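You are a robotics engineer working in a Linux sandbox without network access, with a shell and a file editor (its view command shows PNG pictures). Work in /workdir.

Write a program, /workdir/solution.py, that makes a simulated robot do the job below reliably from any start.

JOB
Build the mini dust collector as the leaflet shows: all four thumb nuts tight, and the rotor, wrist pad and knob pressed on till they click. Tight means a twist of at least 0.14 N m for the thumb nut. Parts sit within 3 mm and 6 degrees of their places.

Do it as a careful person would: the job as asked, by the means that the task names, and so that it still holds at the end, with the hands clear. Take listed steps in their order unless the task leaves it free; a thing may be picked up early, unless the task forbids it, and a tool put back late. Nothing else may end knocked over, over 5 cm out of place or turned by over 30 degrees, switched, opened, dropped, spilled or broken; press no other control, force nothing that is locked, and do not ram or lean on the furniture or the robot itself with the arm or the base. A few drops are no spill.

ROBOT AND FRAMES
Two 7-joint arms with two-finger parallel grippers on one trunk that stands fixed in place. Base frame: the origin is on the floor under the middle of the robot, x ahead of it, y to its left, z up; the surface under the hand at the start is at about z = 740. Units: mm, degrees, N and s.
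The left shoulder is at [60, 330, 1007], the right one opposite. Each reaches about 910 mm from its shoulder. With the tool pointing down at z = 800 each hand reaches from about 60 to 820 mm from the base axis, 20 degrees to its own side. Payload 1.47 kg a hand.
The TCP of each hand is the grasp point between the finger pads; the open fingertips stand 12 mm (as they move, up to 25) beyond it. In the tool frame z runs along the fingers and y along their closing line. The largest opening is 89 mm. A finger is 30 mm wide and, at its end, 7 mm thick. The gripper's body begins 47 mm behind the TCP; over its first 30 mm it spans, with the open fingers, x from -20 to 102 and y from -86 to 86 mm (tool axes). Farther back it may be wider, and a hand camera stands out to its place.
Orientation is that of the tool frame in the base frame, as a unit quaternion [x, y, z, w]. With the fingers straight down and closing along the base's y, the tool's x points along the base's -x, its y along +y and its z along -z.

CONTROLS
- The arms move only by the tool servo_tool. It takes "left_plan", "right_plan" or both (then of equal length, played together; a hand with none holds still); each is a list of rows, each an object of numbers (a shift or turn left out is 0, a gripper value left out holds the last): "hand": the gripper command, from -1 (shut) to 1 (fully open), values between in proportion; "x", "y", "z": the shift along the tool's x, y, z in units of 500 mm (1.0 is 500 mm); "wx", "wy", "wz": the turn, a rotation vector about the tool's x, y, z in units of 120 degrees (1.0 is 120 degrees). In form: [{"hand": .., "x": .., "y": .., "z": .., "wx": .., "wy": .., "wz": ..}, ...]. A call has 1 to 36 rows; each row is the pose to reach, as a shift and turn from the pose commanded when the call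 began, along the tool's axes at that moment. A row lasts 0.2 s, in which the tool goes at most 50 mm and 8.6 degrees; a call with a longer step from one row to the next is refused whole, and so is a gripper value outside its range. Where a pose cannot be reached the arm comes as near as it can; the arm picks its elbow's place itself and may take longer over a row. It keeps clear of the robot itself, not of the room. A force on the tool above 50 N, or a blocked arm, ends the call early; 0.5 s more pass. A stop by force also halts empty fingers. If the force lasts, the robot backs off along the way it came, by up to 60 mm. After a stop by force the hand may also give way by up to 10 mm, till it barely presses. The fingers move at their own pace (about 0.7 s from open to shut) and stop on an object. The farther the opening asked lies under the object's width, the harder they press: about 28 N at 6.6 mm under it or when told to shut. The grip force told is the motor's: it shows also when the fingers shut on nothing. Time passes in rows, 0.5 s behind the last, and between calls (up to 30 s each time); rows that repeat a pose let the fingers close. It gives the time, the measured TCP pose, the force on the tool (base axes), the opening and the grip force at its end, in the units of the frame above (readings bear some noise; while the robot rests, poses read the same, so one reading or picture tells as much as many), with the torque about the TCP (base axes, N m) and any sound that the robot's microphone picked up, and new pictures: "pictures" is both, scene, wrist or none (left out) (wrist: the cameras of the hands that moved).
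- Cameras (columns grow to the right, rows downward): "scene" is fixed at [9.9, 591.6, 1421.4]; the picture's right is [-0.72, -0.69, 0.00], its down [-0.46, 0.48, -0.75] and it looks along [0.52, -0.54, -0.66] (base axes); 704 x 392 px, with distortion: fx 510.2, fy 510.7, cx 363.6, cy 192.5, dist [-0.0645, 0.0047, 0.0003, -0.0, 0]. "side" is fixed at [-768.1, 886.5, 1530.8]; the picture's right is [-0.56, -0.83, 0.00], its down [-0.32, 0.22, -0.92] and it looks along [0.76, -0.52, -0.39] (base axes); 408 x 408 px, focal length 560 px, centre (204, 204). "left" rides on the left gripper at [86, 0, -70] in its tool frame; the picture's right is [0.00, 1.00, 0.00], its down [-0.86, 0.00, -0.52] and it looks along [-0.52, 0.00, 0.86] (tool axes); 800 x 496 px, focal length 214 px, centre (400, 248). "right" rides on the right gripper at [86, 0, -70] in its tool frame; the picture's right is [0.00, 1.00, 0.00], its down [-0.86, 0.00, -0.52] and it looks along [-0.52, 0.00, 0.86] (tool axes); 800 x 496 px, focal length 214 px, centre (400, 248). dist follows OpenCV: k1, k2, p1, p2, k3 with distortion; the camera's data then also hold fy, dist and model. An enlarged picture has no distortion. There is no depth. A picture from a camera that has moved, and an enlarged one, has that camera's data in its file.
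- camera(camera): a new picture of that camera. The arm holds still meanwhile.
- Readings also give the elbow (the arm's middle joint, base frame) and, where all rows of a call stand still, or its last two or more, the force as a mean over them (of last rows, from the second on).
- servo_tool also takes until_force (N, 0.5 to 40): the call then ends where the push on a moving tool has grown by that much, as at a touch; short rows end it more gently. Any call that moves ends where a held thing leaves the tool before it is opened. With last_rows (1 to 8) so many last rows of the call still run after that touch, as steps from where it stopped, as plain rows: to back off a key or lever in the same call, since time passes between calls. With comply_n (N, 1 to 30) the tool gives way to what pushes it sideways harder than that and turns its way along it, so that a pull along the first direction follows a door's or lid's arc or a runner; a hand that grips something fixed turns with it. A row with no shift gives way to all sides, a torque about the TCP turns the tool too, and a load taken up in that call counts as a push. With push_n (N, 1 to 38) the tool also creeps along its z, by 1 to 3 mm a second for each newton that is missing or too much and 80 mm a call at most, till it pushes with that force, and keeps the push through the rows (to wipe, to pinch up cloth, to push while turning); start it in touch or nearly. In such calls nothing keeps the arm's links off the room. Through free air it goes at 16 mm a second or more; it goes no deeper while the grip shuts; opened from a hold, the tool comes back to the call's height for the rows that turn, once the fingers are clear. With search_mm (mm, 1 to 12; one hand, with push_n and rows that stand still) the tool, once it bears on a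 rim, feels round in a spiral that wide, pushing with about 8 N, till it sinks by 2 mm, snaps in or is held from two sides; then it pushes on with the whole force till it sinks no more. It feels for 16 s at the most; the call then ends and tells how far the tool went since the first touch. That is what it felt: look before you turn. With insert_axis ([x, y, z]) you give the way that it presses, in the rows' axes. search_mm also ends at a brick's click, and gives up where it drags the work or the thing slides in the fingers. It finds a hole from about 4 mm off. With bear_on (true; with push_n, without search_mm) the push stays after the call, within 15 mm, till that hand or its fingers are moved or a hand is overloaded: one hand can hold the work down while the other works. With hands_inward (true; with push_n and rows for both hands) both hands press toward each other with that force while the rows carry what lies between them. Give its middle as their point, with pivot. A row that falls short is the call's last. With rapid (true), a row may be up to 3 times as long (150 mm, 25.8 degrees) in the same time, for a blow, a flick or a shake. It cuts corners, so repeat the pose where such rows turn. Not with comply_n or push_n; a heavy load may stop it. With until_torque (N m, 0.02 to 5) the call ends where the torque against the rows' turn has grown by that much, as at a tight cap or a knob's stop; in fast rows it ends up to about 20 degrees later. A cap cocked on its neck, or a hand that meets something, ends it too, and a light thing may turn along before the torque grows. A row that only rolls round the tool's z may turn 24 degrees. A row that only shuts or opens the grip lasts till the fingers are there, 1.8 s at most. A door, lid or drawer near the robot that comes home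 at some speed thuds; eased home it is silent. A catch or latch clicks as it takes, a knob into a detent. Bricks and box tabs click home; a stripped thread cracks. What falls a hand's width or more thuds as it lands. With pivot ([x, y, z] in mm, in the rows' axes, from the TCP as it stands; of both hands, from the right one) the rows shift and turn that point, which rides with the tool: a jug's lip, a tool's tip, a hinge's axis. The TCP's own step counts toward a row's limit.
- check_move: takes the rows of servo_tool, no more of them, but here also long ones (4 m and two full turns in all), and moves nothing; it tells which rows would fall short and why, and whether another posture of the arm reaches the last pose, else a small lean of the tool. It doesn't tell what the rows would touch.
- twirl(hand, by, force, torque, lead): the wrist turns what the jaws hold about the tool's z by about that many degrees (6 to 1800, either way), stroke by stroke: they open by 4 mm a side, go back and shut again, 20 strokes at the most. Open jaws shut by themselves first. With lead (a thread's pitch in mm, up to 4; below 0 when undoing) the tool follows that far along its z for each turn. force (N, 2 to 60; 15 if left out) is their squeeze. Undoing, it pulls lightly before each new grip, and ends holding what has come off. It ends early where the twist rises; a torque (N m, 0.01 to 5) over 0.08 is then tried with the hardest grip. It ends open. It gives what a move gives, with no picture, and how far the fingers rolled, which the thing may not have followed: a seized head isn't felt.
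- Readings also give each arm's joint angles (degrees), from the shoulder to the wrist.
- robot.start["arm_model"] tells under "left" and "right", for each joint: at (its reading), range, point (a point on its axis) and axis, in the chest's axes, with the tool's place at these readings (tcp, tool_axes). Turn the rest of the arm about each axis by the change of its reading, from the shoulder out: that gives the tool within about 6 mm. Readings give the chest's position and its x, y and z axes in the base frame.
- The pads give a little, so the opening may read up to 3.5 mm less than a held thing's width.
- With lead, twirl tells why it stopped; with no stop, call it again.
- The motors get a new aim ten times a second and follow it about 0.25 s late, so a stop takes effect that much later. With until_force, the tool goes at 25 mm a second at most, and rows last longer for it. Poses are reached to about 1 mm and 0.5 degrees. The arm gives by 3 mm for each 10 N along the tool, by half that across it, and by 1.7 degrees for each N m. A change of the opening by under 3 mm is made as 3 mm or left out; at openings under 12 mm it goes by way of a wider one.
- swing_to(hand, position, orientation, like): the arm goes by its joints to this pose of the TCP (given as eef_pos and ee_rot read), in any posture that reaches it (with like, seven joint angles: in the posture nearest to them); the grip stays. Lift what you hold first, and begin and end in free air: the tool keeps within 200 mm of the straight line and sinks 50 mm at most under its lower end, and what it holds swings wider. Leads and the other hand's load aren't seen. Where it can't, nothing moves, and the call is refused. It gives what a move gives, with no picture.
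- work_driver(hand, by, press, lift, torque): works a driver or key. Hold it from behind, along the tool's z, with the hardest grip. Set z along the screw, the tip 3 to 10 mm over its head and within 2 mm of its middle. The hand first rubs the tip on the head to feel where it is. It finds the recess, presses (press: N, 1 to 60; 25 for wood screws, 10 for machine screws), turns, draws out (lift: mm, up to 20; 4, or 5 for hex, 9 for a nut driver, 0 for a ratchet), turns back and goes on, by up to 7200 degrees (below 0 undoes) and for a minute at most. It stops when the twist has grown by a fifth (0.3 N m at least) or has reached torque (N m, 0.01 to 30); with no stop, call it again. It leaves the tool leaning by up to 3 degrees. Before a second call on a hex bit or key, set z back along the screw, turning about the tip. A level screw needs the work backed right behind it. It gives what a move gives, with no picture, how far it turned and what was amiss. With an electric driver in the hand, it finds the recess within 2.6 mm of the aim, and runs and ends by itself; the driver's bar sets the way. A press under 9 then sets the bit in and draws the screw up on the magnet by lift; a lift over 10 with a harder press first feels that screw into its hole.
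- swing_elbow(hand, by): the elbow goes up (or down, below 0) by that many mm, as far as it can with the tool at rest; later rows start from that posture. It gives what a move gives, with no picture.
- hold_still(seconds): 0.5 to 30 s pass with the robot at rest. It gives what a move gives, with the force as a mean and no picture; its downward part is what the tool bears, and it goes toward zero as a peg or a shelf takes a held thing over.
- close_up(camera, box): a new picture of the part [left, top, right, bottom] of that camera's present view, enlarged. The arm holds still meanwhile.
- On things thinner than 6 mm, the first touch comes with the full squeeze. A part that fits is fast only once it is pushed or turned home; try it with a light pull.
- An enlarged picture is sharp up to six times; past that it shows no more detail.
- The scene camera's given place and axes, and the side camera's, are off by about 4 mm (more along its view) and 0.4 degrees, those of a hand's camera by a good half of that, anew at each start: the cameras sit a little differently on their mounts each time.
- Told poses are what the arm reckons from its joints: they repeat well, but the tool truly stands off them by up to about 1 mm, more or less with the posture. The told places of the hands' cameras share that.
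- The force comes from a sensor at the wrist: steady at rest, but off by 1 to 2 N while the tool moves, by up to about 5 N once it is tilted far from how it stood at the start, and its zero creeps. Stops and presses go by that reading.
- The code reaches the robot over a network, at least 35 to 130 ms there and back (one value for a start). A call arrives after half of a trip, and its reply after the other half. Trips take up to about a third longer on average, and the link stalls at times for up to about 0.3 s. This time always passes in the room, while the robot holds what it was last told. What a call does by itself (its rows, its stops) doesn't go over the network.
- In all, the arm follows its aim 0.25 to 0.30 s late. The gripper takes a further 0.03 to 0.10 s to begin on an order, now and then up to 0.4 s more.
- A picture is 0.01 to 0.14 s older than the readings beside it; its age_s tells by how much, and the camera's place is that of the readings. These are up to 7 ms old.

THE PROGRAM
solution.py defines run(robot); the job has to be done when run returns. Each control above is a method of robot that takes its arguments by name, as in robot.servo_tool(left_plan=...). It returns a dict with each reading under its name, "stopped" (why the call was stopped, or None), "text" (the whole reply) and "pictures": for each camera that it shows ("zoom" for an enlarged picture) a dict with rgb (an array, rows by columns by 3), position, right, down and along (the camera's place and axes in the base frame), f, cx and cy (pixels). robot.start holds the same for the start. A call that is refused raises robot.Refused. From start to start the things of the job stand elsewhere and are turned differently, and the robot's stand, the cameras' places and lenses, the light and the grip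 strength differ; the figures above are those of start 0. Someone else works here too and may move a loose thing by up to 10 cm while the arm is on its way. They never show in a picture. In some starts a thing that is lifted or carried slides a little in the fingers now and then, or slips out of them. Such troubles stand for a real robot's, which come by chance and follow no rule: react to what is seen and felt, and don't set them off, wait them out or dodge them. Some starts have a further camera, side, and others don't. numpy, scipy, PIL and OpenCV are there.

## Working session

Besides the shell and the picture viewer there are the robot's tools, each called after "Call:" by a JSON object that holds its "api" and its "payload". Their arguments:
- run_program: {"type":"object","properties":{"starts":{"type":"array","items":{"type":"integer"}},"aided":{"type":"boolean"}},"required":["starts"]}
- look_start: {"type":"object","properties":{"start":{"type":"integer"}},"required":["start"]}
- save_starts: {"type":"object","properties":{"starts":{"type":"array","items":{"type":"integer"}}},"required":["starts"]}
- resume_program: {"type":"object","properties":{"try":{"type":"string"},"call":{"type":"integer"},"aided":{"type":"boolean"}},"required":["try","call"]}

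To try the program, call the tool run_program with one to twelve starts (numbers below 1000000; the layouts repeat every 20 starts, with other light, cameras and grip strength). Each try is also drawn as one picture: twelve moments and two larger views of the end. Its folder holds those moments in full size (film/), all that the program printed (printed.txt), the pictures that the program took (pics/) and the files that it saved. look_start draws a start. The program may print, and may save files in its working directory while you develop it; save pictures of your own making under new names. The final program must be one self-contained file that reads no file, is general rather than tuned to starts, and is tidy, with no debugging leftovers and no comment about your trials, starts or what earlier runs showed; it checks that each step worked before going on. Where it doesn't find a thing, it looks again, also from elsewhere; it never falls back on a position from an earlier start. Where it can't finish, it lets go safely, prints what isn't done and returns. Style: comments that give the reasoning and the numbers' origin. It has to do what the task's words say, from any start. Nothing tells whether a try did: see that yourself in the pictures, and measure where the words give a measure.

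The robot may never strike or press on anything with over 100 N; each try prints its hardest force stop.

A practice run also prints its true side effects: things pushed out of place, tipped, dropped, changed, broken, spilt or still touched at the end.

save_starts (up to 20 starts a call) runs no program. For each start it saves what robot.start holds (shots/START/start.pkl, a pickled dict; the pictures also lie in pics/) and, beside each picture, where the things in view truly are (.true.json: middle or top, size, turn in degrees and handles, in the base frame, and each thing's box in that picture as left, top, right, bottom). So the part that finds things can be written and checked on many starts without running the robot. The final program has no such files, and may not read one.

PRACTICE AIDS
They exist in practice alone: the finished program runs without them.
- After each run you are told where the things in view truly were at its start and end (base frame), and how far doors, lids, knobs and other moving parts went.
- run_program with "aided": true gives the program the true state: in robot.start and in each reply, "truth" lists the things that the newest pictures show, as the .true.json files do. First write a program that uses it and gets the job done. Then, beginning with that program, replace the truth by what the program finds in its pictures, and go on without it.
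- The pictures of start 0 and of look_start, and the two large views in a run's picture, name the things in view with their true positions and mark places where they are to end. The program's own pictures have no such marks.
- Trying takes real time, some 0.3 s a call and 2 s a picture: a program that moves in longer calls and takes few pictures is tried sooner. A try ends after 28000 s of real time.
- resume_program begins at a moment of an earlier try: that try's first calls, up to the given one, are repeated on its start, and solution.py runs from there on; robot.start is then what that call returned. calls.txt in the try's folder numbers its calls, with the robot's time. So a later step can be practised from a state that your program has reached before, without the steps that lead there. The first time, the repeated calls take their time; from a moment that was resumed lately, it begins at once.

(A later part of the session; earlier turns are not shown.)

```bash
cd /workdir && cat src/70_plan.py src/20_shapes.py
```

```text
# ---------------------------------------------------------------- steps, grasps and plans

FASTENED = ("nut", "rotor", "knob", "pad")


def in_line(pose):
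    """Whether a pose on a seat is within the job's 3 mm and 6 degrees, with some to spare."""
    return norm(pose[:2, 3]) < 2.5 and tilt_of(pose) < 5


class Step:
    """A part goes onto a host, a part that is there before it.

    seat is the place of its foot in the host's axes. Counted up from the seat, mouth is the
    height at which it would land if it missed, and it has gone on once it is below inside.
    Let go, it must lie below resting. pitch is the most that the hand may lean on it.
    """

    def __init__(self, name, kind, host, seat, mouth, inside, pitch):
        self.name, self.kind, self.host, self.seat = name, kind, host, shift(*seat)
        self.mouth, self.inside, self.pitch = mouth, inside, pitch
        self.seats = [self.seat @ turn(z=yaw) for yaw in range(0, 360, SYMMETRY[kind] or 15)]
        # A damper is let go halfway down its stud, clear of the base's lips, and slides home.
        self.release = 20 if kind == "damper" else 0
        self.resting = inside if kind in FASTENED else 2.5

    def height(self, pose):
        """How high a part's foot is, from its pose on the seat; a box's at its highest side."""
        half = SHAPES[self.kind].size / 2 * bool(SYMMETRY[self.kind])
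        return pose[2, 3] + np.abs(pose[2, :2] * half[:2]).max()

    def has(self, pose):
        """Whether a part with this pose on the seat is plainly in its place."""
        return in_line(pose) and self.height(pose) < self.resting - 0.5


STEPS = [
    *[Step(f"damper {n}", "damper", "base", (*stud, 12), 42, 28, 45)
      for n, stud in enumerate(STUDS, 1)],
    Step("fan frame", "frame", "base", (0, FAN_Y, 24), 30, 3, 16),
    *[Step(f"thumb nut {n}", "nut", "base", (*stud, 44), 10, 8, 0)
      for n, stud in enumerate(STUDS, 1)],
    Step("rotor", "rotor", "frame", (0, 0, 4), 16, 9, 0),
    Step("cover", "cover", "base", (0, 0, 9), 7, 3, 8),
    Step("filter", "filter", "cover", (0, FAN_Y, 55), 16, 3, 16),
    Step("grille", "grille", "cover", (0, FAN_Y, 68), 3, 2, 16),
    Step("knob", "knob", "cover", (48, -64, 71), 9, 6, 0),
    Step("wrist pad", "pad", "cover", (-18, -64, 71.7), 6.3, 4.5, 0),
]


def all_round(width):
    return [(yaw, width) for yaw in range(0, 180, 15)]


# For each part: the point between the pads, how far the fingertips reach past it, and the
# closing lines (as turns from the part's y) with the part's width along each.
GRIPS = {
    "base": ((0, -58.8, 17), 5, [(90, 67)]),
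    "damper": ((0, 0, 6), 4, all_round(16)),
    "frame": ((0, 0, 10), 5, all_round(25)),
    "nut": ((0, 0, 10), 6, all_round(22)),
    "rotor": ((0, 0, 22), 5.5, all_round(34)),
    "cover": ((0, -63.75, 64), 7, [(0, 57.5)]),
    "filter": ((0, 0, 8.5), 4.5, [(90, 12)]),
    "grille": ((0, 0, 10), 5, [(90, 12), (0, 28)]),
    "knob": ((0, 0, 8), 5, all_round(24)),
    "pad": ((0, 0, 8), 5, [(0, 30), (90, 84)]),
}
# Let go at these tilts, about half of those at which they would topple, parts rock upright.
ROCKING = {"damper": 30, "nut": 15, "knob": 30, "pad": 30}
# A hand that leans farther than this brings its wrist too near the table.
WIDEST_SLANT = 60


class Grasp:
    """A way to hold a part; tool is the hand's pose in the part's axes.

    The pads lie an offset along the tool's x beside the part's point. Unless the grasp is exact,
    the part may turn any way as the fingers shut. The costs here and in the plans only rank the
    choices: a plain grip from above costs about 1, and so does each thing that makes it less sure.
    """

    def __init__(self, point, width, yaw, overlap, pitch, offset, roll=0, exact=True):
        self.point, self.width, self.overlap = point, width, overlap
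        self.pitch, self.offset, self.exact = pitch, offset, exact
        self.tool = (down(point, yaw, pitch) @ turn(z=roll)
                     @ shift(-offset, 0, overlap - fingertip(width)))
        self.cost = ((abs(pitch) + abs(roll)) / 25 + abs(offset) / 7 + max(0, 5 - overlap) / 2
                     + width / 30 + 9 * (not exact))

    def suits(self, pitch):
        return self.exact and abs(self.pitch) <= pitch and (pitch > 0 or self.offset == 0)


@lru_cache(maxsize=None)
def grasps_of(kind):
    (point, overlap, lines), shape, grasps = GRIPS[kind], SHAPES[kind], []
    lines = [(yaw + half, width) for yaw, width in lines for half in (0, 180)]
    if kind in ROCKING:
        # A fallen part is taken aslant, with a corner of the pads.
        ways = list(itertools.product((overlap, 3), steps(180, 15), (0, 5, -5, 9, -9, 11, -11)))
        ways += itertools.product([0], (120, -120), (9, -9, 11, -11))
        # In a cranny it is taken by what stands over a mat's top, or by its two faces.
        ways += [(height - MAT_HEIGHT - 1.5, pitch, offset) for offset in (0, 9, -9)
                 for height, pitch in ((point[2], 0), (shape.size[2] - point[2], 180))]
        grasps = [Grasp(shape.middle, shape.size[2], yaw, depth, 90, offset, roll)
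                  for yaw, _ in lines for depth in (3, -1) for offset in (0, 9, -9)
                  for roll in 90 * BOTH]
    else:
        # The fingers' lower corner must stay off the part's own spokes, blades or plate.
        ways = [(overlap - 15 * abs(np.sin(np.radians(pitch))), pitch, 0) for pitch in steps(24, 8)]
    grasps += [Grasp(point, width, yaw, *way) for way in ways for yaw, width in lines]
    return sorted(grasps, key=lambda grasp: grasp.cost)


def pinches(thing):
    """Ways to get a small part out of a corner anyhow: grasps, with a level pose to lay them on."""
    points, middle = apply(thing.pose, thing.shape.surface), thing.shape.middle
    grasps = [Grasp(middle, round(np.ptp(points @ turn(z=yaw)[:3, 1])), yaw, *way, exact=False)
              for yaw in range(0, 360, 15)
              for way in itertools.product((3, 0), steps(30, 30), steps(12, 6))]
    return [(grasp, shift(*thing.middle - middle)) for grasp in grasps]


@lru_cache(maxsize=None)
def hand_surface(*gaps):
    shapes = [WRIST, *(hand_shape(round(min(gap, WIDEST))) for gap in gaps)]
    return np.vstack([shape.surface for shape in shapes])


def room(relief, tool, width):
    """How far the fingers can open at a pose, and a cost that grows as the room gets tight."""
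    for cost, spare, margin in ((0, 14, 6), (0.5, 12, 2), (1.5, 7, 1)):
        if relief.headroom(apply(tool, hand_surface(width, width + spare)), margin) > 0.7:
            return cost, min(width + spare, WIDEST)
    return np.inf, min(width + 7, WIDEST)


class Pick:
    """A grasp on a part where it lies; pose is the part's pose that the grasp is laid on."""

    def __init__(self, arm, thing, pose, grasp, opening, cost):
        self.arm, self.thing, self.pose, self.grasp = arm, thing, pose, grasp
        self.tool, self.opening, self.cost = pose @ grasp.tool, opening, cost


def ways_to_take(thing):
    """All the grasps on a thing, each with the thing's pose that it is laid on."""
    poses = [thing.pose]
    if not SYMMETRY[thing.kind]:
        # Of a round part's equal poses, take the one whose y is level.
        poses = [shift(*thing.pose[:3, 3]) @ turn(z=bearing(thing.pose[:3, 2]))
                 @ turn(y=tilt_of(thing.pose))]
    if thing.kind == "damper":
        # Its two ends are alike.
        poses.append(poses[0] @ about(thing.shape.middle, turn(y=180)))
    ways = list(itertools.product(grasps_of(thing.kind), poses))
    return ways + pinches(thing) if thing.kind in SMALL else ways


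def picks(scene, arms, thing):
    """The good ways to pick a thing up, the best first. The first arm is a little preferred."""
    relief, found, least = scene.relief(thing), [], np.inf
    failed = [pick for pick in scene.failed_picks
              if norm(apply(pick.pose, thing.shape.middle) - thing.middle) < 15]
    # A part that seems to lie a little in the ground shows that the ground is that much lower.
    sunk = -relief.headroom(apply(thing.pose, thing.shape.surface), 0)
    sunk = sunk if 0 < sunk < 1.5 else 0
    for grasp, pose in ways_to_take(thing):
        # A fallen part may need a dear grasp to be stood up again.
        if grasp.cost > least + 1.5 and (tilt_of(thing.pose) < 60 or not grasp.exact):
            continue
        tool = pose @ grasp.tool
        mapped = raised(tool, sunk)
        lean, slant = np.degrees(np.arcsin(abs(tool[2, 1]) * 0.999)), 180 - tilt_of(tool)
        tips = apply(mapped, grid(15 * BOTH, grasp.width / 2 * BOTH, [fingertip(grasp.width)]))
        if slant > WIDEST_SLANT + 2 or relief.headroom(tips, 0) < 0:
            continue
        strains = [arm.strain(tool) + 0.3 * rank + 0.7 * sum(pick.arm is arm for pick in failed)
                   for rank, arm in enumerate(arms)]
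        if min(strains) == np.inf:
            continue
        tight, opening = room(relief, mapped, grasp.width)
        cost = grasp.cost + tight + lean / 15 + slant / 40
        # What has failed is not tried again the same way.
        cost += sum(abs(tool[:3, 1] @ pick.tool[:3, 1]) > 0.9 for pick in failed)
        cost += sum(apart(tool, pick.tool) < 10 for pick in failed)
        least = min(least, cost + min(strains))
        found += [Pick(arm, thing, pose, grasp, opening, cost + strain)
                  for arm, strain in zip(arms, strains) if cost + strain < np.inf]
    return sorted(found, key=lambda pick: pick.cost)


def best_seat(scene, relief, arm, step, grasp):
    """The cost and the turn with which an arm best sets a part in, if it holds it so."""
    host, best = scene.of_kind(step.host)[0].pose, (np.inf, None)
    for seat in step.seats:
        tool = raised(host @ seat @ grasp.tool, step.release)
        cost = arm.strain(tool) + abs(arm.roll(tool)) / 200
        if cost < best[0]:
            cost += room(relief, tool, grasp.width)[0]
        if cost < best[0]:
            best = (cost, seat)
    return best


def plan_fitting(scene, step, choices, pitch):
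    """The best pick after which a part can go straight into its place, and its seat; or None."""
    relief, best = scene.relief(choices[0].thing), (np.inf, None)
    for pick in [pick for pick in choices if pick.grasp.suits(pitch)][:150]:
        if pick.cost < best[0]:
            cost, seat = best_seat(scene, relief, pick.arm, step, pick.grasp)
            if pick.cost + cost < best[0]:
                best = (pick.cost + cost, (pick, seat))
    return best[1]


def free_spots(scene, thing, arms):
    """Flat free places for a thing that all these arms reach with ease, the nearest first."""
    taken = np.zeros(MAP_SIZE, np.uint8)
    for other in scene.others(thing):
        paint(taken, apply(other.pose, other.shape.corners), 1)
    # A part that is gripped from outside needs room for the open fingers.
    radius = thing.shape.radius
    space = np.minimum(cv2.distanceTransform(1 - taken, cv2.DIST_L2, 5), scene.inland - 30)
    roomy = space > max(radius + 12, 44)
    spots = []
    for ground, height in ((scene.bare, TABLE), (scene.mats, TABLE + MAT_HEIGHT)):
        flat = cv2.distanceTransform(ground, cv2.DIST_L2, 5) > radius + 14
        spots += [np.append(MAP_CORNER + 20 * cell, height)
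                  for cell in np.argwhere((flat & roomy)[::20, ::20])]
    # Pointing down, a hand reaches about 715 mm from under its shoulder.
    spots = [spot for spot in spots
             if all(320 < norm((spot - arm.shoulder)[:2]) < 675 for arm in arms)]
    return sorted(spots, key=lambda spot: norm(spot - thing.middle))


def stances_of(thing, grasp):
    """How a held part may be turned when it is put down, with the costs, the cheapest first."""
    stances = []
    for pitch in {np.clip(grasp.pitch, *WIDEST_SLANT * BOTH), *steps(WIDEST_SLANT, 15)}:
        stance = down((0, 0, 0), 0, pitch) @ inv(grasp.tool)
        tilt, height = round(tilt_of(stance)), np.ptp(apply(stance, thing.shape.corners)[:, 2])
        # On its side or head it needs another go, but it's in the open or half turned over.
        cost = tilt / 15 if tilt <= ROCKING.get(thing.kind, 0) or tilt in (90, 105, 180) else np.inf
        cost += 6 * (tilt > max(60, tilt_of(thing.pose) - 30))
        if height < thing.shape.size[2] + 25:
            centred = shift(*-apply(stance, thing.shape.middle)) @ stance
            stances.append((cost + abs(pitch) / 100, centred))
    return sorted(stances, key=lambda entry: entry[0])


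def best_rest(relief, pick, spots, limit):
    """The cost and the hand's pose for putting a picked part down, if it's under a limit."""
    arm, thing, grasp, best = pick.arm, pick.thing, pick.grasp, (limit, None)
    stances, opened = stances_of(thing, grasp), hand_surface(grasp.width, grasp.width + 12)
    for (cost, stance), spot, yaw in itertools.product(stances, spots, range(0, 360, 20)):
        cost += norm(spot - thing.middle) / 400
        if cost >= best[0]:
            continue
        pose = shift(*spot) @ turn(z=yaw) @ stance
        hand = raised(pose, spot[2] - apply(pose, thing.shape.surface)[:, 2].min()) @ grasp.tool
        cost += arm.strain(hand) + abs(arm.roll(hand)) / 300
        if tilt_of(stance) > 60:
            # For the next go it had best point across the arm, and not the way it did.
            cost += abs(pose[:2, 2] @ unit((spot - arm.shoulder)[:2]))
            cost += 1 + pose[:2, 2] @ thing.pose[:2, 2]
        if cost < best[0]:
            # A hand that leans far may have to let go a little above the ground.
            fall = max(0, 1 - relief.headroom(apply(hand, opened), 6))
            if fall < 4 and cost + fall / 2 < best[0]:
                best = (cost + fall / 2, raised(hand, fall))
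    return best


def plan_shifting(scene, choices, takers):
    """The best pick and resting pose to stand a part where one of the takers gets a plain grip."""
    thing = choices[0].thing
    relief, best, tried = scene.relief(thing), (np.inf, None), set()
    spots = {arm: free_spots(scene, thing, [arm] if arm in takers else [arm, takers[0]])
             for arm in {pick.arm for pick in choices}}
    for pick in choices:
        alike = (pick.arm, pick.grasp.pitch, pick.grasp.offset, pick.grasp.cost)
        if pick.cost < best[0] and alike not in tried:
            tried.add(alike)
            few = spots[pick.arm][:30:5] + spots[pick.arm][30:300:30]
            cost, rest = best_rest(relief, pick, few, best[0] - pick.cost)
            if rest is not None:
                best = (pick.cost + cost, (pick, rest))
    return best[1]


def plan_clearing(scene, arms, step, choices):
    """A pick and resting pose that bring a step's part to hand, or clear what hems it in."""
    parts = scene.loose(step.kind)
    part, plain = parts[0], grasps_of(step.kind)[0]
    relief = Relief(scene.mats, [thing for thing in scene.things if thing not in parts])
    takers = [arm for arm in arms if best_seat(scene, relief, arm, step, plain)[0] < np.inf]
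    if not takers:
        raise Trouble("its place is out of reach")
    beside = [other for other in scene.others(part) if not other.built_in and other.kind in GRIPS
              and norm(other.middle - part.middle) < other.shape.radius + part.shape.radius + 30]
    beside.sort(key=lambda other: norm(other.middle - part.middle) - other.shape.radius)
    for found in itertools.chain(choices, (picks(scene, arms, other) for other in beside)):
        plan = found and plan_shifting(scene, found, takers)
        if plan:
            return plan
    raise Trouble("there is no way to pick it up")


def plan_stroke(scene, arm, point):
    """Where a wrist stroke over a point begins, and how far it may turn clear of the leaflet."""
    relief, best, run = scene.relief(), [], []
    for roll in steps(STROKE_END, 12)[::-1]:
        pose = down(point, arm.outward(point) + 180 + roll)
        run = run + [pose] if leeway(relief, apply(pose, WRIST.surface)) > 0 else []
        best = max(best, run, key=len)
    if len(best) < 5:
        raise Trouble("there is no room to turn the hand")
    return best[0], 12 * (len(best) - 1)


def plan_press(scene, arm, point):
    """An easy pose straight over a point: the middle of a stroke."""
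    wound, sweep = plan_stroke(scene, arm, point)
    return wound @ turn(z=sweep / 2)


def plan_pull(scene, arms):
    """How to slide the base so that its studs are in reach, best of the arm beside the nuts."""
    base, nuts = scene.of_kind("base")[0], scene.of_kind("nut")
    beside = min(arms, key=lambda arm: sum(norm(nut.middle - arm.shoulder) for nut in nuts))
    relief, rim = scene.relief(base), apply(base.pose, rectangle(70 * BOTH, 92.5 * BOTH, 3)[:, :3])
    studs = apply(base.pose, np.column_stack([STUDS, [75] * 4]))
    best = (np.inf, np.zeros(3))
    for heading in steps(40, 5):
        for length in range(0, 170, 10):
            way = apply(turn(z=heading), (-length, 0, 0))
            if length and (relief.headroom(rim + way, 6) < 0
                           or scene.inland[cells_of(rim + way)].min() < 15):
                break
            strains = [min(arm.strain_over(stud) + 2 * (arm is not beside) for arm in arms)
                       for stud in studs + way]
            cost = length / 100 + np.minimum(strains, 50).sum()
            if cost < best[0]:
                best = (cost, way)
    return best[1]

# ---------------------------------------------------------------- shapes

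class Body:
    """A convex body: the hull of some points, grown by the radius of its rounded edges."""

    def __init__(self, points, rounding=0.0):
        self.points = np.asarray(points, float)
        self.rounding = rounding
        self.planes = np.unique(ConvexHull(self.points).equations.round(6), axis=0)
        self.middle = self.points.mean(0)
        self.radius = norm(self.points - self.middle, axis=1).max() + rounding

    def heights(self, points):
        """How far the points lie outside each face."""
        return points @ self.planes[:, :3].T + self.planes[:, 3] - self.rounding

    def hides(self, eye, points, margin):
        """Which lines of sight from the eye to the points pass through the grown body."""
        start = self.heights(eye) - margin
        change = self.heights(points) - margin - start
        cross = -start / np.where(np.abs(change) < 1e-9, 1e-9, change)
        falling = change <= -1e-9
        enter = np.where(falling, cross, 0).max(1)
        leave = np.where(falling, 1, cross).min(1)
        return enter < leave

    def surface(self, spacing=6.0):
        """Points spread over the body's surface."""
        low, high = self.points.min(0) - self.rounding, self.points.max(0) + self.rounding
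        points = grid(*[np.linspace(a, b, int((b - a) / spacing) + 2) for a, b in zip(low, high)])
        height = self.heights(points).max(1)
        return np.vstack([self.points, points[(height < 0.1) & (height > -0.7 * spacing)]])

    def outline(self, eye, spacing):
        """Edge samples round the body as the eye sees it."""
        along = unit(self.middle - eye)
        across = unit(np.cross(along, np.eye(3)[np.abs(along).argmin()]))
        seen = (self.points - eye) @ np.column_stack([across, np.cross(along, across), along])
        corners = self.points[ConvexHull(seen[:, :2] / seen[:, 2:]).vertices]
        edges = chain(np.vstack([corners, corners[:1]]), spacing)
        edges[:, :3] += self.rounding * unit(np.cross(edges[:, 3:], edges[:, :3] - eye))
        return edges


def chain(corners, spacing):
    """Edge samples (a point and a direction in each row) along a line of corners."""
    corners = np.asarray(corners, float)
    sides = np.diff(corners, axis=0)
    ends = np.concatenate([[0], np.cumsum(norm(sides, axis=1))])
    count = max(3, int(ends[-1] / spacing))
    at = (np.arange(count) + 0.5) * ends[-1] / count
    side = np.searchsorted(ends, at) - 1
    way = unit(sides[side])
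    return np.hstack([corners[side] + way * (at - ends[side])[:, None], way])


def circle(radius, z, x=0.0, y=0.0, count=48):
    angle = np.linspace(0, 2 * np.pi, count + 1)
    return np.column_stack([x + radius * np.cos(angle), y + radius * np.sin(angle),
                            np.full(count + 1, z)])


def ring(radius, z, x=0.0, y=0.0):
    return chain(circle(radius, z, x, y, 96), max(0.9, radius / 8))


def rectangle(xs, ys, z):
    return chain([(xs[i], ys[j], z) for i, j in ((0, 0), (1, 0), (1, 1), (0, 1), (0, 0))], 4)


def box(xs, ys, zs, rounding=0.0):
    return Body(grid(*[(min(v) + rounding, max(v) - rounding) for v in (xs, ys, zs)]), rounding)


def drum(radius, zs, x=0.0, y=0.0, rounding=0.0):
    ends = (zs[0] + rounding, zs[1] - rounding)
    return Body(np.vstack([circle(radius - rounding, z, x, y)[1:] for z in ends]), rounding)


class Shape:
    """What the cameras see of a thing and what a hand must keep clear of.

    bodies are solid and show their outline; fillers are solid only; skins show an outline
    only; marks are edge samples that lie on the surface, and soles are marks on the underside.
    """

    def __init__(self, bodies=(), marks=(), fillers=(), skins=(), soles=()):
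        self.solids = [*bodies, *fillers]
        self.outlined = [*bodies, *skins]
        self.marks, self.soles = list(marks), list(soles)
        every = [*self.solids, *skins]
        low = np.min([b.points.min(0) - b.rounding for b in every], axis=0)
        high = np.max([b.points.max(0) + b.rounding for b in every], axis=0)
        self.corners = grid(*zip(low, high))
        self.middle = (low + high) / 2
        self.size = high - low
        self.radius = max(norm((b.points - self.middle)[:, :2], axis=1).max() + b.rounding
                          for b in every)

    @cached_property
    def surface(self):
        return np.vstack([body.surface() for body in self.solids])

    def hides(self, eye, points, margin):
        hidden = np.zeros(len(points), bool)
        for body in self.solids:
            # The faces of a rounded body meet in corners that the body itself lacks.
            hidden |= body.hides(eye, points, margin - 0.45 * body.rounding)
        return hidden

    def edges(self, eye):
        """The edge samples that an eye can see; both are in the shape's own axes."""
        edges = np.vstack([b.outline(eye, np.clip(b.radius / 14, 0.9, 4)) for b in self.outlined]
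                          + self.marks + (self.soles if eye[2] < 0 else []))
        return edges[~self.hides(eye, edges[:, :3], -0.15)]


# The parts' sizes are measured from calibrated pictures. Each part's origin is the middle of
# its foot; y runs along the box, from the power block or deck toward the fan.
BOTH = np.array([-1, 1])
FAN_Y = 22.0
HOLES = grid(41.25 * BOTH, 41.25 * BOTH)
STUDS = HOLES + [0, FAN_Y]
STUD_TOP = 54.0
MAT_HEIGHT = 6.0

PLATE = box(70 * BOTH, 92.5 * BOTH, (0, 8))
POWER_BLOCK = box(33 * BOTH, (-75.3, -42.3), (8, 22.3), 0.8)
LIPS = ([box((60 * s, 66.6 * s), 79 * BOTH, (8, 16)) for s in BOTH]
        + [box(57 * BOTH, (82.6 * s, 89.1 * s), (8, 16)) for s in BOTH])
STUD_BODIES = [Body(np.vstack([circle(r, z, x, y, 24)[1:]
                               for r, z in ((2.95, 12), (2.95, 52), (2.2, STUD_TOP))]))
               for x, y in STUDS]
COVER_WALLS = ([box((57 * s, 70 * s), 92.5 * BOTH, (0, 71)) for s in BOTH]
               + [box(70 * BOTH, ys, (0, 71)) for ys in ((-92.5, -35), (79, 92.5))])
FRAME_WALLS = [Body(apply(turn(z=angle), grid(xs, ys, (0, 20))))
               for start, xs, ys in ((0, (43.2, 49), (-49, 49)), (45, (43.2, 56), (-13, 13)))
               for angle in range(start, 360, 90)]
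FILTER_WALLS = [Body(apply(turn(z=angle), grid((52, 56), (-56, 56), (0, 13))))
                for angle in range(0, 360, 90)]
SLAT_EDGES = grid(29 * BOTH, np.arange(-46.5, 47, 3), [3], [1], [0], [0])

SHAPES = {
    "base": Shape([PLATE, POWER_BLOCK, *STUD_BODIES], [ring(7.1, 12, x, y) for x, y in STUDS],
                  LIPS),
    "damper": Shape([drum(8, (0, 12), rounding=0.7)], [ring(3.5, 0), ring(3.5, 12)]),
    "frame": Shape(marks=[ring(43.1, 20), ring(10.6, 16), *[ring(3.75, 20, *xy) for xy in HOLES]],
                   fillers=[*FRAME_WALLS, drum(12, (0, 16), rounding=1.5)],
                   skins=[box(49 * BOTH, 49 * BOTH, (0, 20), 0.5)]),
    "nut": Shape([drum(10.92, (3.7, 16), rounding=1), drum(6.75, (0, 4.5), rounding=0.5)],
                 [ring(3.1, 16), ring(10.57, 16)],
                 soles=[ring(3.1, 0.8), ring(6.5, 0), ring(10.57, 3.7)]),
    "rotor": Shape([drum(17.08, (13, 28), rounding=1)], [ring(9, 28)], [drum(40, (0, 15))]),
    "cover": Shape(marks=[rectangle(57 * BOTH, FAN_Y + 57 * BOTH, 71)],
                   fillers=[*COVER_WALLS, box((-43, 7), (-68, -60), (71, 78)),
                            drum(3, (71, 80), 48, -64)],
                   skins=[box(70 * BOTH, 92.5 * BOTH, (0, 71))]),
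    "filter": Shape(marks=[rectangle((6 * s, 52 * s), 52 * BOTH, 13) for s in BOTH],
                    fillers=[*FILTER_WALLS, box(6 * BOTH, 56 * BOTH, (0, 13)),
                             box(56 * BOTH, 56 * BOTH, (0, 3))],
                    skins=[box(56 * BOTH, 56 * BOTH, (0, 13), 0.3)]),
    "grille": Shape([box(56 * BOTH, 56 * BOTH, (0, 3)), box(6 * BOTH, 14 * BOTH, (2, 16), 1)],
                    [rectangle((7.1 * s, 51 * s), 51 * BOTH, 3) for s in BOTH] + [SLAT_EDGES]),
    "knob": Shape([drum(12.2, (0, 16), rounding=1.5)], [ring(8.4, 16)], soles=[ring(3.3, 0)]),
    "pad": Shape([box(42 * BOTH, 15 * BOTH, (0, 16.3), 3.75)],
                 soles=[rectangle(25.5 * BOTH, 4.5 * BOTH, 0)]),
    # An A3 sheet that leans back by 30 degrees on a flat foot; y points to its back.
    "leaflet": Shape(fillers=[Body([(x, b, z) for x in (-210, 210) for b in (y, y + 15)
                                    for z in (0, 1 + 1.73 * b)]) for y in range(0, 150, 15)],
                     skins=[Body([(x, y, z) for x in (-211, 211)
                                  for y, z in ((-3, 0), (0, 2), (150, 260), (153, 260))])]),
}


def fingertip(gap):
    """How far the fingertips stand beyond the TCP: they swing on links 55 mm long."""
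    return np.sqrt(55 ** 2 - (gap / 2 - 8.94) ** 2) - 30.4


@lru_cache(maxsize=None)
def hand_shape(gap):
    """The gripper at an opening, in the tool frame, as measured with the hand cameras."""
    y, z = gap / 2, fingertip(gap)
    solids = [box((-24, 24.6), 58 * BOTH, (-80, -47.2))]
    lines = [[(24.67, -14, -47.08), (24.67, 14, -47.08)]]
    for s in BOTH:
        link = [(y + 4, z - 44), (y + 19, z - 44), (y + 34, z - 66), (y + 4, z - 66)]
        solids += [box(15.8 * BOTH, (s * y, s * (y + 6.9)), (z - 48, z), 1.5),
                   box(8 * BOTH, (s * (y + 7), s * (y + 13.9)), (z - 48, z - 10)),
                   Body([(x, s * a, b) for x in (-14, 14) for a, b in link]),
                   box(8 * BOTH, (s * 20, s * min(88, y + 60)), (-80, z - 64))]
        edges = [[(16.1, 6.95, -6), (16.1, 6.95, -17)], [(14.9, 2.9, -0.96), (14.9, 5.6, -0.96)],
                 [(8.1, 13.93, -16), (8.1, 13.93, -26)], [(10, 0.03, -1.12), (-10, 0.03, -1.12)],
                 [(-14.44, 0.03, -7), (-14.44, 0.03, -37)]]
        if gap < 50:
            edges.append([(8.37, 20.5, -46.96), (8.37, 26.5, -52.96)])
        lines += list((np.array(edges) + [0, y, z]) * [1, s, 1])
    return Shape(marks=[chain(line, 1) for line in lines], fillers=solids)



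# What lies behind the gripper: its housing, the camera and the wrist.
WRIST = Shape(fillers=[box(38 * BOTH, 62 * BOTH, (-150, -80)), drum(50, (-300, -150)),
                       box((30, 116), 26 * BOTH, (-125, -60))])
```

```bash
cd /workdir && cat src/55_find.py src/30_vision.py src/10_geom.py
```

```text
# ---------------------------------------------------------------- finding things

# A tint is log(red / green) and log(blue / green), zero for grey. The table's wood, whose
# tint is known, tells each picture's colour cast and exposure.
WOOD_TINT = np.array([0.14, -0.235])
# Measured for each colour: its tint, the tint's scatter, and its log brightness beside the wood.
COLOURS = {
    "paper": ((0.025, -0.04), 0.04, (-0.4, 1)), "lilac": ((0.015, 0.05), 0.03, (-0.6, 1)),
    "white": ((0, 0), 0.07, (0, 2)), "grey": ((0.025, 0), 0.085, (-0.8, 0.2)),
    "black": ((0.015, 0.07), 0.07, (-3, -0.65)), "mat": ((-0.14, 0.1), 0.045, (-1.5, 0.2)),
    "pink": ((0.29, 0.1), 0.06, (-1, 1)), "blue": ((-0.45, 0.38), 0.1, (-1, 1)),
    "teal": ((-0.8, 0.05), 0.13, (-2, 1)), "purple": ((0.28, 0.58), 0.1, (-2, 1)),
    "gold": ((0.22, -0.78), 0.09, (-2, 1)), "orange": ((0.44, -0.76), 0.1, (-2, 1)),
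    "ivory": ((0.02, -0.02), 0.1, (-0.25, 2)), "copper": ((0.24, -0.175), 0.04, (-1, 0)),
    "wood": (WOOD_TINT, 0.03, (-0.25, 1)),
}


def band(xs, ys, z):
    return grid(np.arange(xs[0], xs[1] + 1, 2), np.arange(ys[0], ys[1] + 1, 2), [z])


def blot(radius, z):
    return np.vstack([circle(r, z) for r in np.linspace(radius / 3, radius, 4)])


# How things look from above: the turns that differ, then patches that have a colour and
# patches beside the thing that lack it. The leaflet faces the robot.
LOOKS = {
    "leaflet": (range(-135, -44, 3), [("paper", band(204 * BOTH, (6, 50), 0))],
                [("paper", band(204 * BOTH, (-24, -4), 0)), ("paper", band((214, 240), (0, 16), 0)),
                 ("paper", band((-240, -214), (0, 16), 0))]),
    "cover": (range(0, 360, 6), [("pink", band(66 * BOTH, (-88, -40), 71)),
                                 ("pink", rectangle(63 * BOTH, FAN_Y + 63 * BOTH, 71))], []),
    "frame": (range(0, 90, 6), [("orange", blot(7, 16)),
                                ("black", rectangle(46 * BOTH, 46 * BOTH, 20))], []),
    "filter": (range(0, 180, 5), [("blue", band(4 * BOTH, 54 * BOTH, 13)),
                                  ("blue", rectangle(54 * BOTH, 54 * BOTH, 13))], []),
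    "pad": (range(0, 180, 6), [("purple", band(40 * BOTH, 14 * BOTH, 12))],
            [("purple", rectangle(48 * BOTH, 21 * BOTH, 12))]),
    "base": (range(0, 180, 5), [("lilac", band(68 * BOTH, 90 * BOTH, 8))],
             [("lilac", rectangle(77 * BOTH, 100 * BOTH, 8))]),
    "grille": (range(0, 90, 6), [("grey", band(54 * BOTH, 54 * BOTH, 3))],
               [("grey", rectangle(62 * BOTH, 62 * BOTH, 3))]),
    "rotor": ([0], [("white", blot(36, 14)), ("white", blot(14, 28))],
              [("white", circle(radius, 14)) for radius in (47, 51, 55)]),
    "nut": ([0], [("gold", blot(9, 9))], [("gold", circle(20, 9))]),
    "damper": ([0], [("teal", blot(7, 6))], [("teal", circle(15, 6))]),
    "knob": ([0], [("ivory", circle(10, 16)), ("copper", blot(5, 16))],
             [("ivory", circle(22, 16))]),
}
# The turn after which a part looks the same; 0 for the round ones.
SYMMETRY = {"leaflet": 360, "cover": 360, "frame": 90, "filter": 180, "pad": 180, "base": 360,
            "grille": 180, "rotor": 0, "nut": 0, "damper": 0, "knob": 0}
SMALL = ("damper", "nut", "knob")


def doubtful_yaws(kind, step):
    """Turns to try. The colours of the base and the grille don't tell which way these face."""
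    doubt = {"base": (0, 180), "grille": (0, 90)}.get(kind, (0,))
    return np.add.outer(doubt, steps(6, step)).ravel() if SYMMETRY[kind] else (0,)


class Survey:
    """Wide pictures from several places, laid over each other on a map with cells of 2 mm."""

    def __init__(self, views):
        self.views = views
        self.tints = [self.tints_of(view) for view in views]

    @staticmethod
    def tints_of(view):
        logs = np.log(cv2.GaussianBlur(np.float32(view.rgb), (0, 0), 0.7) + 4)
        tints = logs @ np.float32([[1, -1, 0], [0, -1, 1], [1 / 3] * 3]).T
        table = grid(np.arange(430, 760, 10), view.pose[1, 3] + steps(380, 10), [TABLE])
        seen = sample(tints, view.project(table))[view.shows(table)]
        wood = seen[(seen[:, 0] > 0) & (seen[:, 1] < -0.12)]
        if len(wood) < 20:
            return tints - np.float32([0, 0, np.median(tints[..., 2])])
        return tints - np.float32(np.median(wood, axis=0) - [*WOOD_TINT, 0])

    def likeness(self, colour, height, known):
        """How much the pictures agree that each cell, at a height, has a colour."""
        tint, scatter, (dark, light) = COLOURS[colour]
        tint = np.float32(tint)
        total = weights = 0
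        for view, tints in zip(self.views, self.tints):
            # Gleam and blur make a colour paler.
            strength = np.clip(tints[..., :2] @ tint / max(tint @ tint, 1e-6), 0.65, 1.3)
            off = ((tints[..., :2] - strength[..., None] * tint) ** 2).sum(2) / scatter ** 2
            off += ((tints[..., 2] - np.clip(tints[..., 2], dark, light)) / 0.3) ** 2
            like = np.exp(-off) * view.uncovered([(thing.shape, thing.pose) for thing in known])
            weight = view.mapped(view.uncovered(view.blockers[:1]), height) * view.nearness
            total, weights = total + weight * view.mapped(like, height), weights + weight
        return total / (weights + 0.1)

    def guesses(self, kind, known, floor, count, likely):
        """The best poses for a kind of thing that stands on a floor, with their merits."""
        yaws, having, lacking = LOOKS[kind]
        # A strong colour is found only on its kind and the leaflet. Many things have grey on them,
        # so for pale parts all are left out but those that the part would lie on.
        pale = norm(COLOURS[having[0][0]][0]) < 0.1
        known = [thing for thing in known if thing.kind in (kind, "leaflet")
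                 or pale and (floor < TABLE + MAT_HEIGHT or thing.pose[2, 3] > floor)]
        layers = {(colour, points[0, 2]) for colour, points in having + lacking}
        maps = {(colour, z): self.likeness(colour, floor + z, known) for colour, z in layers}

        def share(colour, points, yaw):
            cells = np.round(apply(turn(z=yaw), points[:, :3])[:, :2] / 2).astype(int)
            half = np.abs(cells).max()
            kernel = np.zeros((2 * half + 1,) * 2, np.float32)
            np.add.at(kernel, tuple((cells + half).T), 1 / len(cells))
            return cv2.filter2D(maps[colour, points[0, 2]], -1, kernel,
                                borderType=cv2.BORDER_REPLICATE)

        merits, best_yaws = 0, 0
        for yaw in yaws:
            # Only the first colour is a must: the others may be lost in a gleam.
            merit = np.prod([share(*having[0], yaw)]
                            + [0.25 + 0.75 * share(*patch, yaw) for patch in having[1:]]
                            + [1 - share(*patch, yaw) for patch in lacking], axis=0)
            merits, best_yaws = np.maximum(merit, merits), np.where(merit > merits, yaw, best_yaws)
        found, merits = [], np.float32(merits * likely)
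        for _ in range(count):
            cell = np.unravel_index(merits.argmax(), merits.shape)
            place = MAP_CORNER + 2 * np.array(cell)
            found.append((float(merits[cell]), shift(*place, floor) @ turn(z=best_yaws[cell])))
            cv2.circle(merits, (int(cell[1]), int(cell[0])), 15 if kind in SMALL else 40, 0, -1)
        return [(merit, pose) for merit, pose in found if merit > 0.04]

    def views_of(self, shape, pose, known):
        """The three pictures that show most of a thing."""
        middle = apply(pose, shape.middle)
        for view in self.views:
            view.mind(known, middle, shape.radius)
        return sorted(self.views, key=lambda v: -len(v.edges(shape, pose)[0]) * v.scale(middle))[:3]

    def ranked_guesses(self, scene, kind, known, count, ground):
        """Guesses on the table, and on top of other things where that may be, the best first."""
        radius = SHAPES[kind].radius
        table = scene.inland[::2, ::2] > min(radius / 2, 30)
        guesses = self.guesses(kind, known, ground, count + 2, table)
        # Near where it was last held or seen higher up, a part may lie on top of others.
        cells = MAP_CORNER + 2 * np.indices(table.shape).transpose(1, 2, 0)
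        perches = [np.exp(-(norm(cells - thing.middle[:2], axis=2) / 80) ** 2)
                   for thing in scene.perched if thing.kind == kind]
        if perches:
            # The heights of the other parts' tops, from the base's lips up to the cover.
            for height in (14, 26, 40, 54, 68, 80):
                guesses += self.guesses(kind, known, TABLE + height, count,
                                        table * np.max(perches, axis=0))
        relief, ranked = Relief(np.ones(MAP_SIZE), known), []
        for merit, pose in guesses:
            foot = pose[None, :3, 3]
            # A part doesn't float, and a small one seldom lies inside another.
            if perches and relief.headroom(foot, round(radius) + 4) >= 7:
                continue
            if perches and kind in SMALL and relief.headroom(foot, 0) < -9:
                merit *= 0.3
            doubts = sum(thing.kind == kind and norm((foot[0] - thing.middle)[:2]) < 15
                         for thing in scene.doubted)
            ranked.append((merit * 0.4 ** doubts, pose))
        return sorted(ranked, key=lambda guess: -guess[0])

    def find(self, scene, kind, known, count, ground=TABLE + MAT_HEIGHT / 2):
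        """The likeliest things of a kind beside the known ones, by colour and then by outline."""
        shape, found = SHAPES[kind], []
        guesses = self.ranked_guesses(scene, kind, known, count, ground)
        reach = 4 if kind in SMALL else 12
        for rank, (merit, pose) in enumerate(guesses[:count + 3]):
            if rank >= count and merit < 0.4 * guesses[count - 1][0]:
                break
            views = self.views_of(shape, pose, known)
            moves = grid(steps(reach, 2), steps(reach, 2), steps(3, 3))
            score, pose = search_pose(shape, pose, views, moves, 3, doubtful_yaws(kind, 3))
            if kind not in SMALL:
                pose, _ = fit_pose(shape, pose, views, [5, 5, 2, 1, 1, 3], 5)
            found.append((merit * score, Thing(kind, pose)))
        things = []
        for _, thing in sorted(found, key=lambda entry: -entry[0]):
            if all(norm((thing.middle - other.middle)[:2]) > 12 for other in things):
                things.append(thing)
        return things[:count]

    def patches(self, colour, height, least):
        """The map's points in each patch of a colour that is larger than some area."""
        shown = np.uint8(cv2.blur(self.likeness(colour, height, []), (3, 3)) > 0.5)
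        opened = cv2.morphologyEx(shown, cv2.MORPH_OPEN, disc(np.sqrt(least) / 20))
        count, labels, stats, _ = cv2.connectedComponentsWithStats(opened)
        return [MAP_CORNER + 2 * np.argwhere(labels == label) for label in range(1, count)
                if 4 * stats[label, cv2.CC_STAT_AREA] > least]

    def map_ground(self, scene):
        """Add what these pictures show of the mats and the table to the scene's maps."""
        mats, bare, table = np.zeros((3, *MAP_SIZE), np.uint8)
        for points in self.patches("mat", TABLE + MAT_HEIGHT, 1200):
            paint(mats, points, 1)
        for points in self.patches("wood", TABLE, 40000):
            bare[tuple((points - MAP_CORNER).T)] = 1
        # Blur takes the colour off a mat's outer 3 mm.
        scene.mats |= cv2.dilate(mats, np.ones((7, 7)))
        scene.bare |= cv2.dilate(bare, np.ones((2, 2)))
        # The table stands square to the robot. Streaks of the wooden floor look like it, but
        # they fill only a small share of any row or column of the map.
        rows, columns = (np.flatnonzero(scene.bare.mean(axis) > 0.15) for axis in (1, 0))
        if len(rows) and len(columns):
            table[rows[0]:rows[-1], columns[0]:columns[-1]] = 1
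            scene.inland = cv2.distanceTransform(table, cv2.DIST_L2, 5)


def tippings(tilts, step):
    """Turns that tip a thing by each of the tilts to all sides, about a step apart."""
    return [turn(*tilt * way) for tilt in tilts
            for way in circle(1, 0, count=max(1, round(360 * np.sin(np.radians(tilt)) / step)))[1:]]


def leanings(kind, pose, fallen):
    """How a loose part may lie: flat, tipped over a mat's edge, leaning or fallen over."""
    shape = SHAPES[kind]
    if kind in SMALL:
        turns = tippings(range(0, 181, 18) if fallen else (0, 18, 36, 90), 18)
    elif kind == "pad":
        turns = [turn(z=yaw) @ turn(y=lean) @ turn(x=tip) for yaw in steps(5, 5)
                 for lean in steps(30 * fallen, 10) for tip in steps(90 if fallen else 15, 15)]
    elif fallen:
        turns = [tip @ turn(z=yaw) for tip in tippings(range(0, 46, 9), 9)
                 for yaw in doubtful_yaws(kind, 6)]
    else:
        turns = [turn(z=yaw) for yaw in doubtful_yaws(kind, 3)]
    middle = shift(*apply(pose, shape.middle)) @ turn(z=yaw_of(pose))
    return [middle @ each @ shift(*-shape.middle) for each in turns]


def locate(kind, pose, views):
    """A loose part's pose from close pictures, within 12 mm of a guess, and the share borne out."""
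    shape, small = SHAPES[kind], kind in SMALL
    slack = [3, 3, 3, 15, 15, 15] if small else [4, 4, 4, 6, 6, 4]

    def fit(guess):
        for reach in (2, 1) if small else (6, 3, 1):
            guess, share = fit_pose(shape, guess, views, slack, reach)
        return guess, share

    def best_of(guesses, moves, step, count):
        tries = sorted((search_pose(shape, guess, views, moves, step) for guess in guesses),
                       key=lambda found: -found[0])
        return max((fit(guess) for _, guess in tries[:count]), key=evidence)

    def evidence(found):
        """Edges that are borne out count for a pose, the others against it."""
        return (found[1] - 0.5) * sum(len(view.edges(shape, found[0])[0]) for view in views)

    best = best_of(leanings(kind, pose, False), grid(*[steps(4, 2)] * 3), 2, 3)
    if best[1] < PLAINLY_FOUND:
        # The wide pictures put a leaning part too low.
        step = 3 if small else 4
        moves = grid(steps(3 * step, step), steps(3 * step, step), np.arange(-3, 7) * step)
        best = max(best, best_of(leanings(kind, pose, True), moves, step, 40), key=evidence)
    if kind in ("nut", "knob", "pad"):
        # These have nearly the same outline on their heads.
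        best = max(best, fit(best[0] @ about(shape.solids[0].middle, turn(x=180))), key=evidence)
    # Most parts lie flat, so that is believed unless a tilt fits clearly better.
    flat = shift(*apply(best[0], shape.middle)) @ turn(z=yaw_of(best[0])) @ shift(*-shape.middle)
    flat = fit_pose(shape, flat, views, [2, 2, 2, 0.01, 0.01, 2])
    right_way_up = tilt_of(best[0]) < 90 or kind == "damper"
    return flat if right_way_up and flat[1] > best[1] - 0.04 else best

# ---------------------------------------------------------------- pictures and edge fitting

# A hand camera's told place and axes (right, down, along) in the tool frame.
TOLD_MOUNT = shift(85.65, 0, -70.7) @ turn(y=-31.2) @ turn(z=90)
PICTURE_SIZE = np.array([800, 496])
FOCAL_LENGTH = 213.7
# Shares of a shape's edges that the pictures bear out. True fits reach 0.65 to 1; an empty
# seat, which is shaped like its part, can reach 0.45.
FOUND, SURELY_FOUND, PLAINLY_FOUND = 0.45, 0.58, 0.75


def sample(image, pixels):
    flat = pixels.reshape(-1, pixels.shape[-2], 2).astype(np.float32)
    values = cv2.remap(image, flat, None, cv2.INTER_LINEAR, borderMode=cv2.BORDER_REPLICATE)
    return values.reshape(pixels.shape[:-1] + image.shape[2:])


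class View:
    """A hand camera's picture, with the tool's pose and what may hide things in it."""

    def __init__(self, picture, tcp, mount, gap):
        axes = np.column_stack([picture[k] for k in ("right", "down", "along")])
        self.tool = shift(*tcp)
        self.tool[:3, :3] = Rotation.from_matrix(axes).as_matrix() @ TOLD_MOUNT[:3, :3].T
        self.pose = self.tool @ mount
        self.gap = gap
        self.focal = picture["f"]
        self.centre = np.array([picture["cx"], picture["cy"]]) - 0.5
        self.rgb = np.asarray(picture["rgb"])
        self.blockers = [(hand_shape(round(gap)), self.tool)]
        self.blurred = {}

    def tones(self, blur):
        """Brightness and two colour differences, which count double: shadows change them less."""
        if blur not in self.blurred:
            mix = np.float32([[0.3, 0.5, 0.2], [2, -2, 0], [1, 1, -2]])
            self.blurred[blur] = cv2.GaussianBlur(np.float32(self.rgb) @ mix.T, (0, 0), blur)
        return self.blurred[blur]

    def project(self, points):
        seen = apply(inv(self.pose), points)
        return self.centre + self.focal * seen[..., :2] / np.maximum(seen[..., 2:], 1)

    def scale(self, point):
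        """Pixels per mm at a point."""
        return self.focal / max(apply(inv(self.pose), point)[2], 30)

    def mind(self, things, point, radius):
        """Note which of the things may hide something within a radius of a point."""
        sight = unit(point - self.pose[:3, 3])
        self.blockers[1:] = [(thing.shape, thing.pose) for thing in things
                             if norm(np.cross(thing.middle - point, sight))
                             < radius + norm(thing.shape.size) / 2]

    def uncovered(self, placed_shapes):
        """1 for the pixels that none of the shapes cover, else 0."""
        mask = np.ones(self.rgb.shape[:2], np.float32)
        for shape, pose in placed_shapes:
            for body in (*shape.solids, *shape.outlined):
                pixels = np.clip(self.project(apply(pose, body.points)), -9999, 9999)
                cv2.fillConvexPoly(mask, cv2.convexHull(np.int32(pixels.round())), 0)
        return cv2.erode(mask, np.ones((7, 7)))

    def mapped(self, image, height):
        """An image as it falls on a level plane, in every second cell of the map."""
        lens = np.column_stack([self.focal * np.eye(3)[:, :2], [*self.centre, 1]])
        plane = np.array([[0, 2, MAP_CORNER[0]], [2, 0, MAP_CORNER[1]], [0, 0, height], [0, 0, 1]])
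        return cv2.warpPerspective(np.float32(image), lens @ inv(self.pose)[:3] @ plane,
                                   tuple(MAP_SIZE[::-1] // 2),
                                   flags=cv2.INTER_LINEAR | cv2.WARP_INVERSE_MAP)

    @cached_property
    def nearness(self):
        """A weight for these cells: 1 straight under the camera, less where it looks aslant."""
        x, y = (MAP_CORNER[i] + np.arange(0, MAP_SIZE[i], 2) - self.pose[i, 3] for i in (0, 1))
        return np.float32(1 + np.add.outer(x * x, y * y) / (self.pose[2, 3] - TABLE) ** 2) ** -1.5

    def shows(self, points):
        pixels = self.project(points)
        shown = ((pixels > 4) & (pixels < np.array(self.rgb.shape[1::-1]) - 5)).all(1)
        for shape, pose in self.blockers:
            back = inv(pose)
            shown &= ~shape.hides(apply(back, self.pose[:3, 3]), apply(back, points), 0.3)
        return shown

    def edges(self, shape, pose):
        """The visible edge points of a shape, and the edges' normals in the picture."""
        edges = shape.edges(apply(inv(pose), self.pose[:3, 3]))
        edges = edges[self.shows(apply(pose, edges[:, :3]))]
        points = apply(pose, edges[:, :3])
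        way = self.project(points + 0.01 * edges[:, 3:] @ pose[:3, :3].T) - self.project(points)
        return points, unit(way)[:, ::-1] * [1, -1]

    def nearest_edges(self, pixels, normals, reach):
        """How far along each normal the picture has its edge (NaN where it has none)."""
        offsets = steps(reach + 1.5, 0.5)
        line = pixels[:, None] + normals[:, None] * offsets[:, None]
        aside = normals[:, None, ::-1] * [1, -1]
        profile = sum(sample(self.tones(0.9), line + k * aside) for k in (-2, 0, 2)) / 3
        slope = norm(profile[:, 2:] - profile[:, :-2], axis=2)
        before, here, after = slope[:, :-2], slope[:, 1:-1], slope[:, 2:]
        offsets = offsets[2:-2]
        # Grain alone makes slopes of up to about 2.5 grey levels a pixel.
        merit = (here >= before) * (here > after) * (here > 2.5) * np.sqrt(here)
        merit = merit * np.exp(-(offsets / reach) ** 2)
        best = np.arange(len(pixels)), merit.argmax(1)
        bend = np.minimum(before[best] - 2 * here[best] + after[best], -1e-6)
        # The top of a parabola through three samples gives the edge to a fraction of a pixel.
        found = offsets[best[1]] + 0.25 * (before[best] - after[best]) / bend
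        return np.where(merit[best] > 0, found, np.nan)


def edge_scores(shape, pose, views, moves, step):
    """How well the shape's edges meet the pictures' edges after each of the shifts."""
    total, count = np.zeros(len(moves)), 0
    for view in views:
        points, normals = view.edges(shape, pose)
        if len(points) < 5:
            continue
        thin = slice(None, None, 1 + len(points) // 150)
        points, normals = points[thin], normals[thin]
        blur = float(np.clip(np.round(0.45 * step * view.scale(points.mean(0))), 1, 6))
        pixels = view.project(points + moves[:, None])
        tones = view.tones(blur)
        across, along = (norm(sample(tones, pixels + way) - sample(tones, pixels - way), axis=2)
                         for way in (blur * normals, blur * normals[:, ::-1] * [1, -1]))
        # Saturating, so that many true edges outweigh a few strong wrong ones.
        total += (across / (across + 2 * along + 12)).sum(1)
        count += len(points)
    return total / max(count, 1)


def search_pose(shape, pose, views, moves, step, yaws=(0,)):
    """The best of the given shifts and turns about the vertical, and its score."""
    best = (-1.0, pose)
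    for yaw in yaws:
        turned = about(apply(pose, shape.middle), turn(z=yaw)) @ pose
        scores = edge_scores(shape, turned, views, moves, step)
        if scores.max() > best[0]:
            best = (scores.max(), shift(*moves[scores.argmax()]) @ turned)
    return best


def fit_pose(shape, pose, views, slack, reach=2.0, axes=np.eye(4)):
    """Draw a shape's edges onto the pictures' edges, from within reach (mm) of them.

    slack tells how far the pose may be off: three shifts and three turns along the axes.
    Returns the pose and the share of its edge samples that the pictures bear out.
    """
    start, middle = pose, apply(pose, shape.middle)
    ways = np.kron(np.eye(2), axes[:3, :3])
    stiffness = ways / np.asarray(slack, float) ** 2 @ ways.T
    change, share = np.zeros(6), 0.0
    # Robust Gauss-Newton steps, each of which looks for the edges in a narrower band.
    for part in (1, 0.7, 0.45, 0.3, 0.2, 0.1):
        slopes, misses, widths = [], [], []
        for view in views:
            points, normals = view.edges(shape, pose)
            if len(points) < 5:
                continue
            pixels = view.project(points)
            width = max(2.5, part * reach * view.scale(points.mean(0)))
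            by_shift = np.column_stack([((view.project(points + 0.01 * axis) - pixels)
                                         * normals).sum(1) / 0.01 for axis in np.eye(3)])
            by_turn = np.radians(np.cross(points - middle - change[:3], by_shift))
            slopes.append(np.hstack([by_shift, by_turn]))
            misses.append(view.nearest_edges(pixels, normals, width))
            widths.append(np.full(len(points), width))
        if not slopes:
            return start, 0.0
        miss = np.concatenate(misses)
        found = np.isfinite(miss)
        slope, miss, width = np.vstack(slopes)[found], miss[found], np.concatenate(widths)[found]
        step = np.zeros(6)
        for narrowing in (1, 0.6, 0.4, 0.3):
            weight = 1 / (1 + ((miss - slope @ step) / (narrowing * width)) ** 2) ** 2
            # Neighbouring samples err alike, so each counts as good to only 2 pixels.
            weighted = slope.T * weight / 2 ** 2
            step = np.linalg.solve(weighted @ slope + stiffness,
                                   weighted @ miss - stiffness @ change)
        change += step
        pose = about(middle, shift(*change[:3]) @ turn(*change[3:])) @ start
        # The told camera places scatter by about 0.2 mm.
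        allowed = 0.6 + 0.25 * norm(slope[:, :3], axis=1)
        share = (np.abs(miss - slope @ step) < allowed).sum() / len(found)
    return pose, share


class FingerView(View):
    """A picture of the hand's own fingers, in the tool frame."""

    def __init__(self, picture, gap):
        super().__init__(picture, (0, 0, 0), TOLD_MOUNT, gap)
        self.pose = TOLD_MOUNT
        self.marks = np.vstack(hand_shape(gap).marks)

    def edges(self, shape, pose):
        points = apply(pose, self.marks[:, :3])
        way = self.project(points + 0.01 * self.marks[:, 3:]) - self.project(points)
        return points, unit(way)[:, ::-1] * [1, -1]


def mount_from_fingers(views):
    """Where the camera truly sits on the hand; it is some mm off its told place."""
    shape = hand_shape(0)
    _, pose = search_pose(shape, np.eye(4), views, grid(steps(10, 1), steps(6, 1), steps(12, 1)), 1)
    pose, share = fit_pose(shape, pose, views, [3, 3, 3, 0.25, 0.25, 0.25], 1.5)
    return inv(pose) @ TOLD_MOUNT, share


# ---------------------------------------------------------------- geometry

inv = np.linalg.inv
norm = np.linalg.norm


def shift(x=0.0, y=0.0, z=0.0):
    pose = np.eye(4)
    pose[:3, 3] = x, y, z
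    return pose


def turn(x=0.0, y=0.0, z=0.0):
    """The turn by a rotation vector."""
    pose = np.eye(4)
    pose[:3, :3] = cv2.Rodrigues(np.radians([x, y, z]))[0]
    return pose


def apply(pose, points):
    return np.asarray(points, float) @ pose[:3, :3].T + pose[:3, 3]


def unit(vectors):
    return vectors / np.maximum(norm(vectors, axis=-1, keepdims=True), 1e-9)


def wrap(angle):
    return (angle + 180) % 360 - 180


def bearing(vector):
    return np.degrees(np.arctan2(vector[1], vector[0]))


def rotvec(pose):
    return Rotation.from_matrix(pose[:3, :3]).as_rotvec(degrees=True)


def yaw_of(pose):
    """The turn about the vertical, read off the y axis (a hand's closing line)."""
    return wrap(bearing(pose[:3, 1]) - 90)


def tilt_of(pose):
    return np.degrees(np.arccos(np.clip(pose[2, 2], -1, 1)))


def apart(first, second):
    """How far two poses differ, in mm or degrees, whichever is more."""
    return max(norm((first - second)[:3, 3]), norm(rotvec(inv(first) @ second)))


def raised(pose, by):
    return shift(z=by) @ pose


def level(pose):
    """The pose without its tilt."""
    return shift(*pose[:3, 3]) @ turn(z=yaw_of(pose))


def about(point, motion):
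    """A motion that turns about a point instead of the origin."""
    return shift(*point) @ motion @ shift(*-np.asarray(point))


def grid(*axes):
    """All combinations of the axes' values, one in each row."""
    return np.stack(np.meshgrid(*axes, indexing="ij"), -1).reshape(-1, len(axes))


def steps(limit, step):
    """Values from -limit to limit, zero among them."""
    count = int(limit / step + 1e-6)
    return np.arange(-count, count + 1) * step
```

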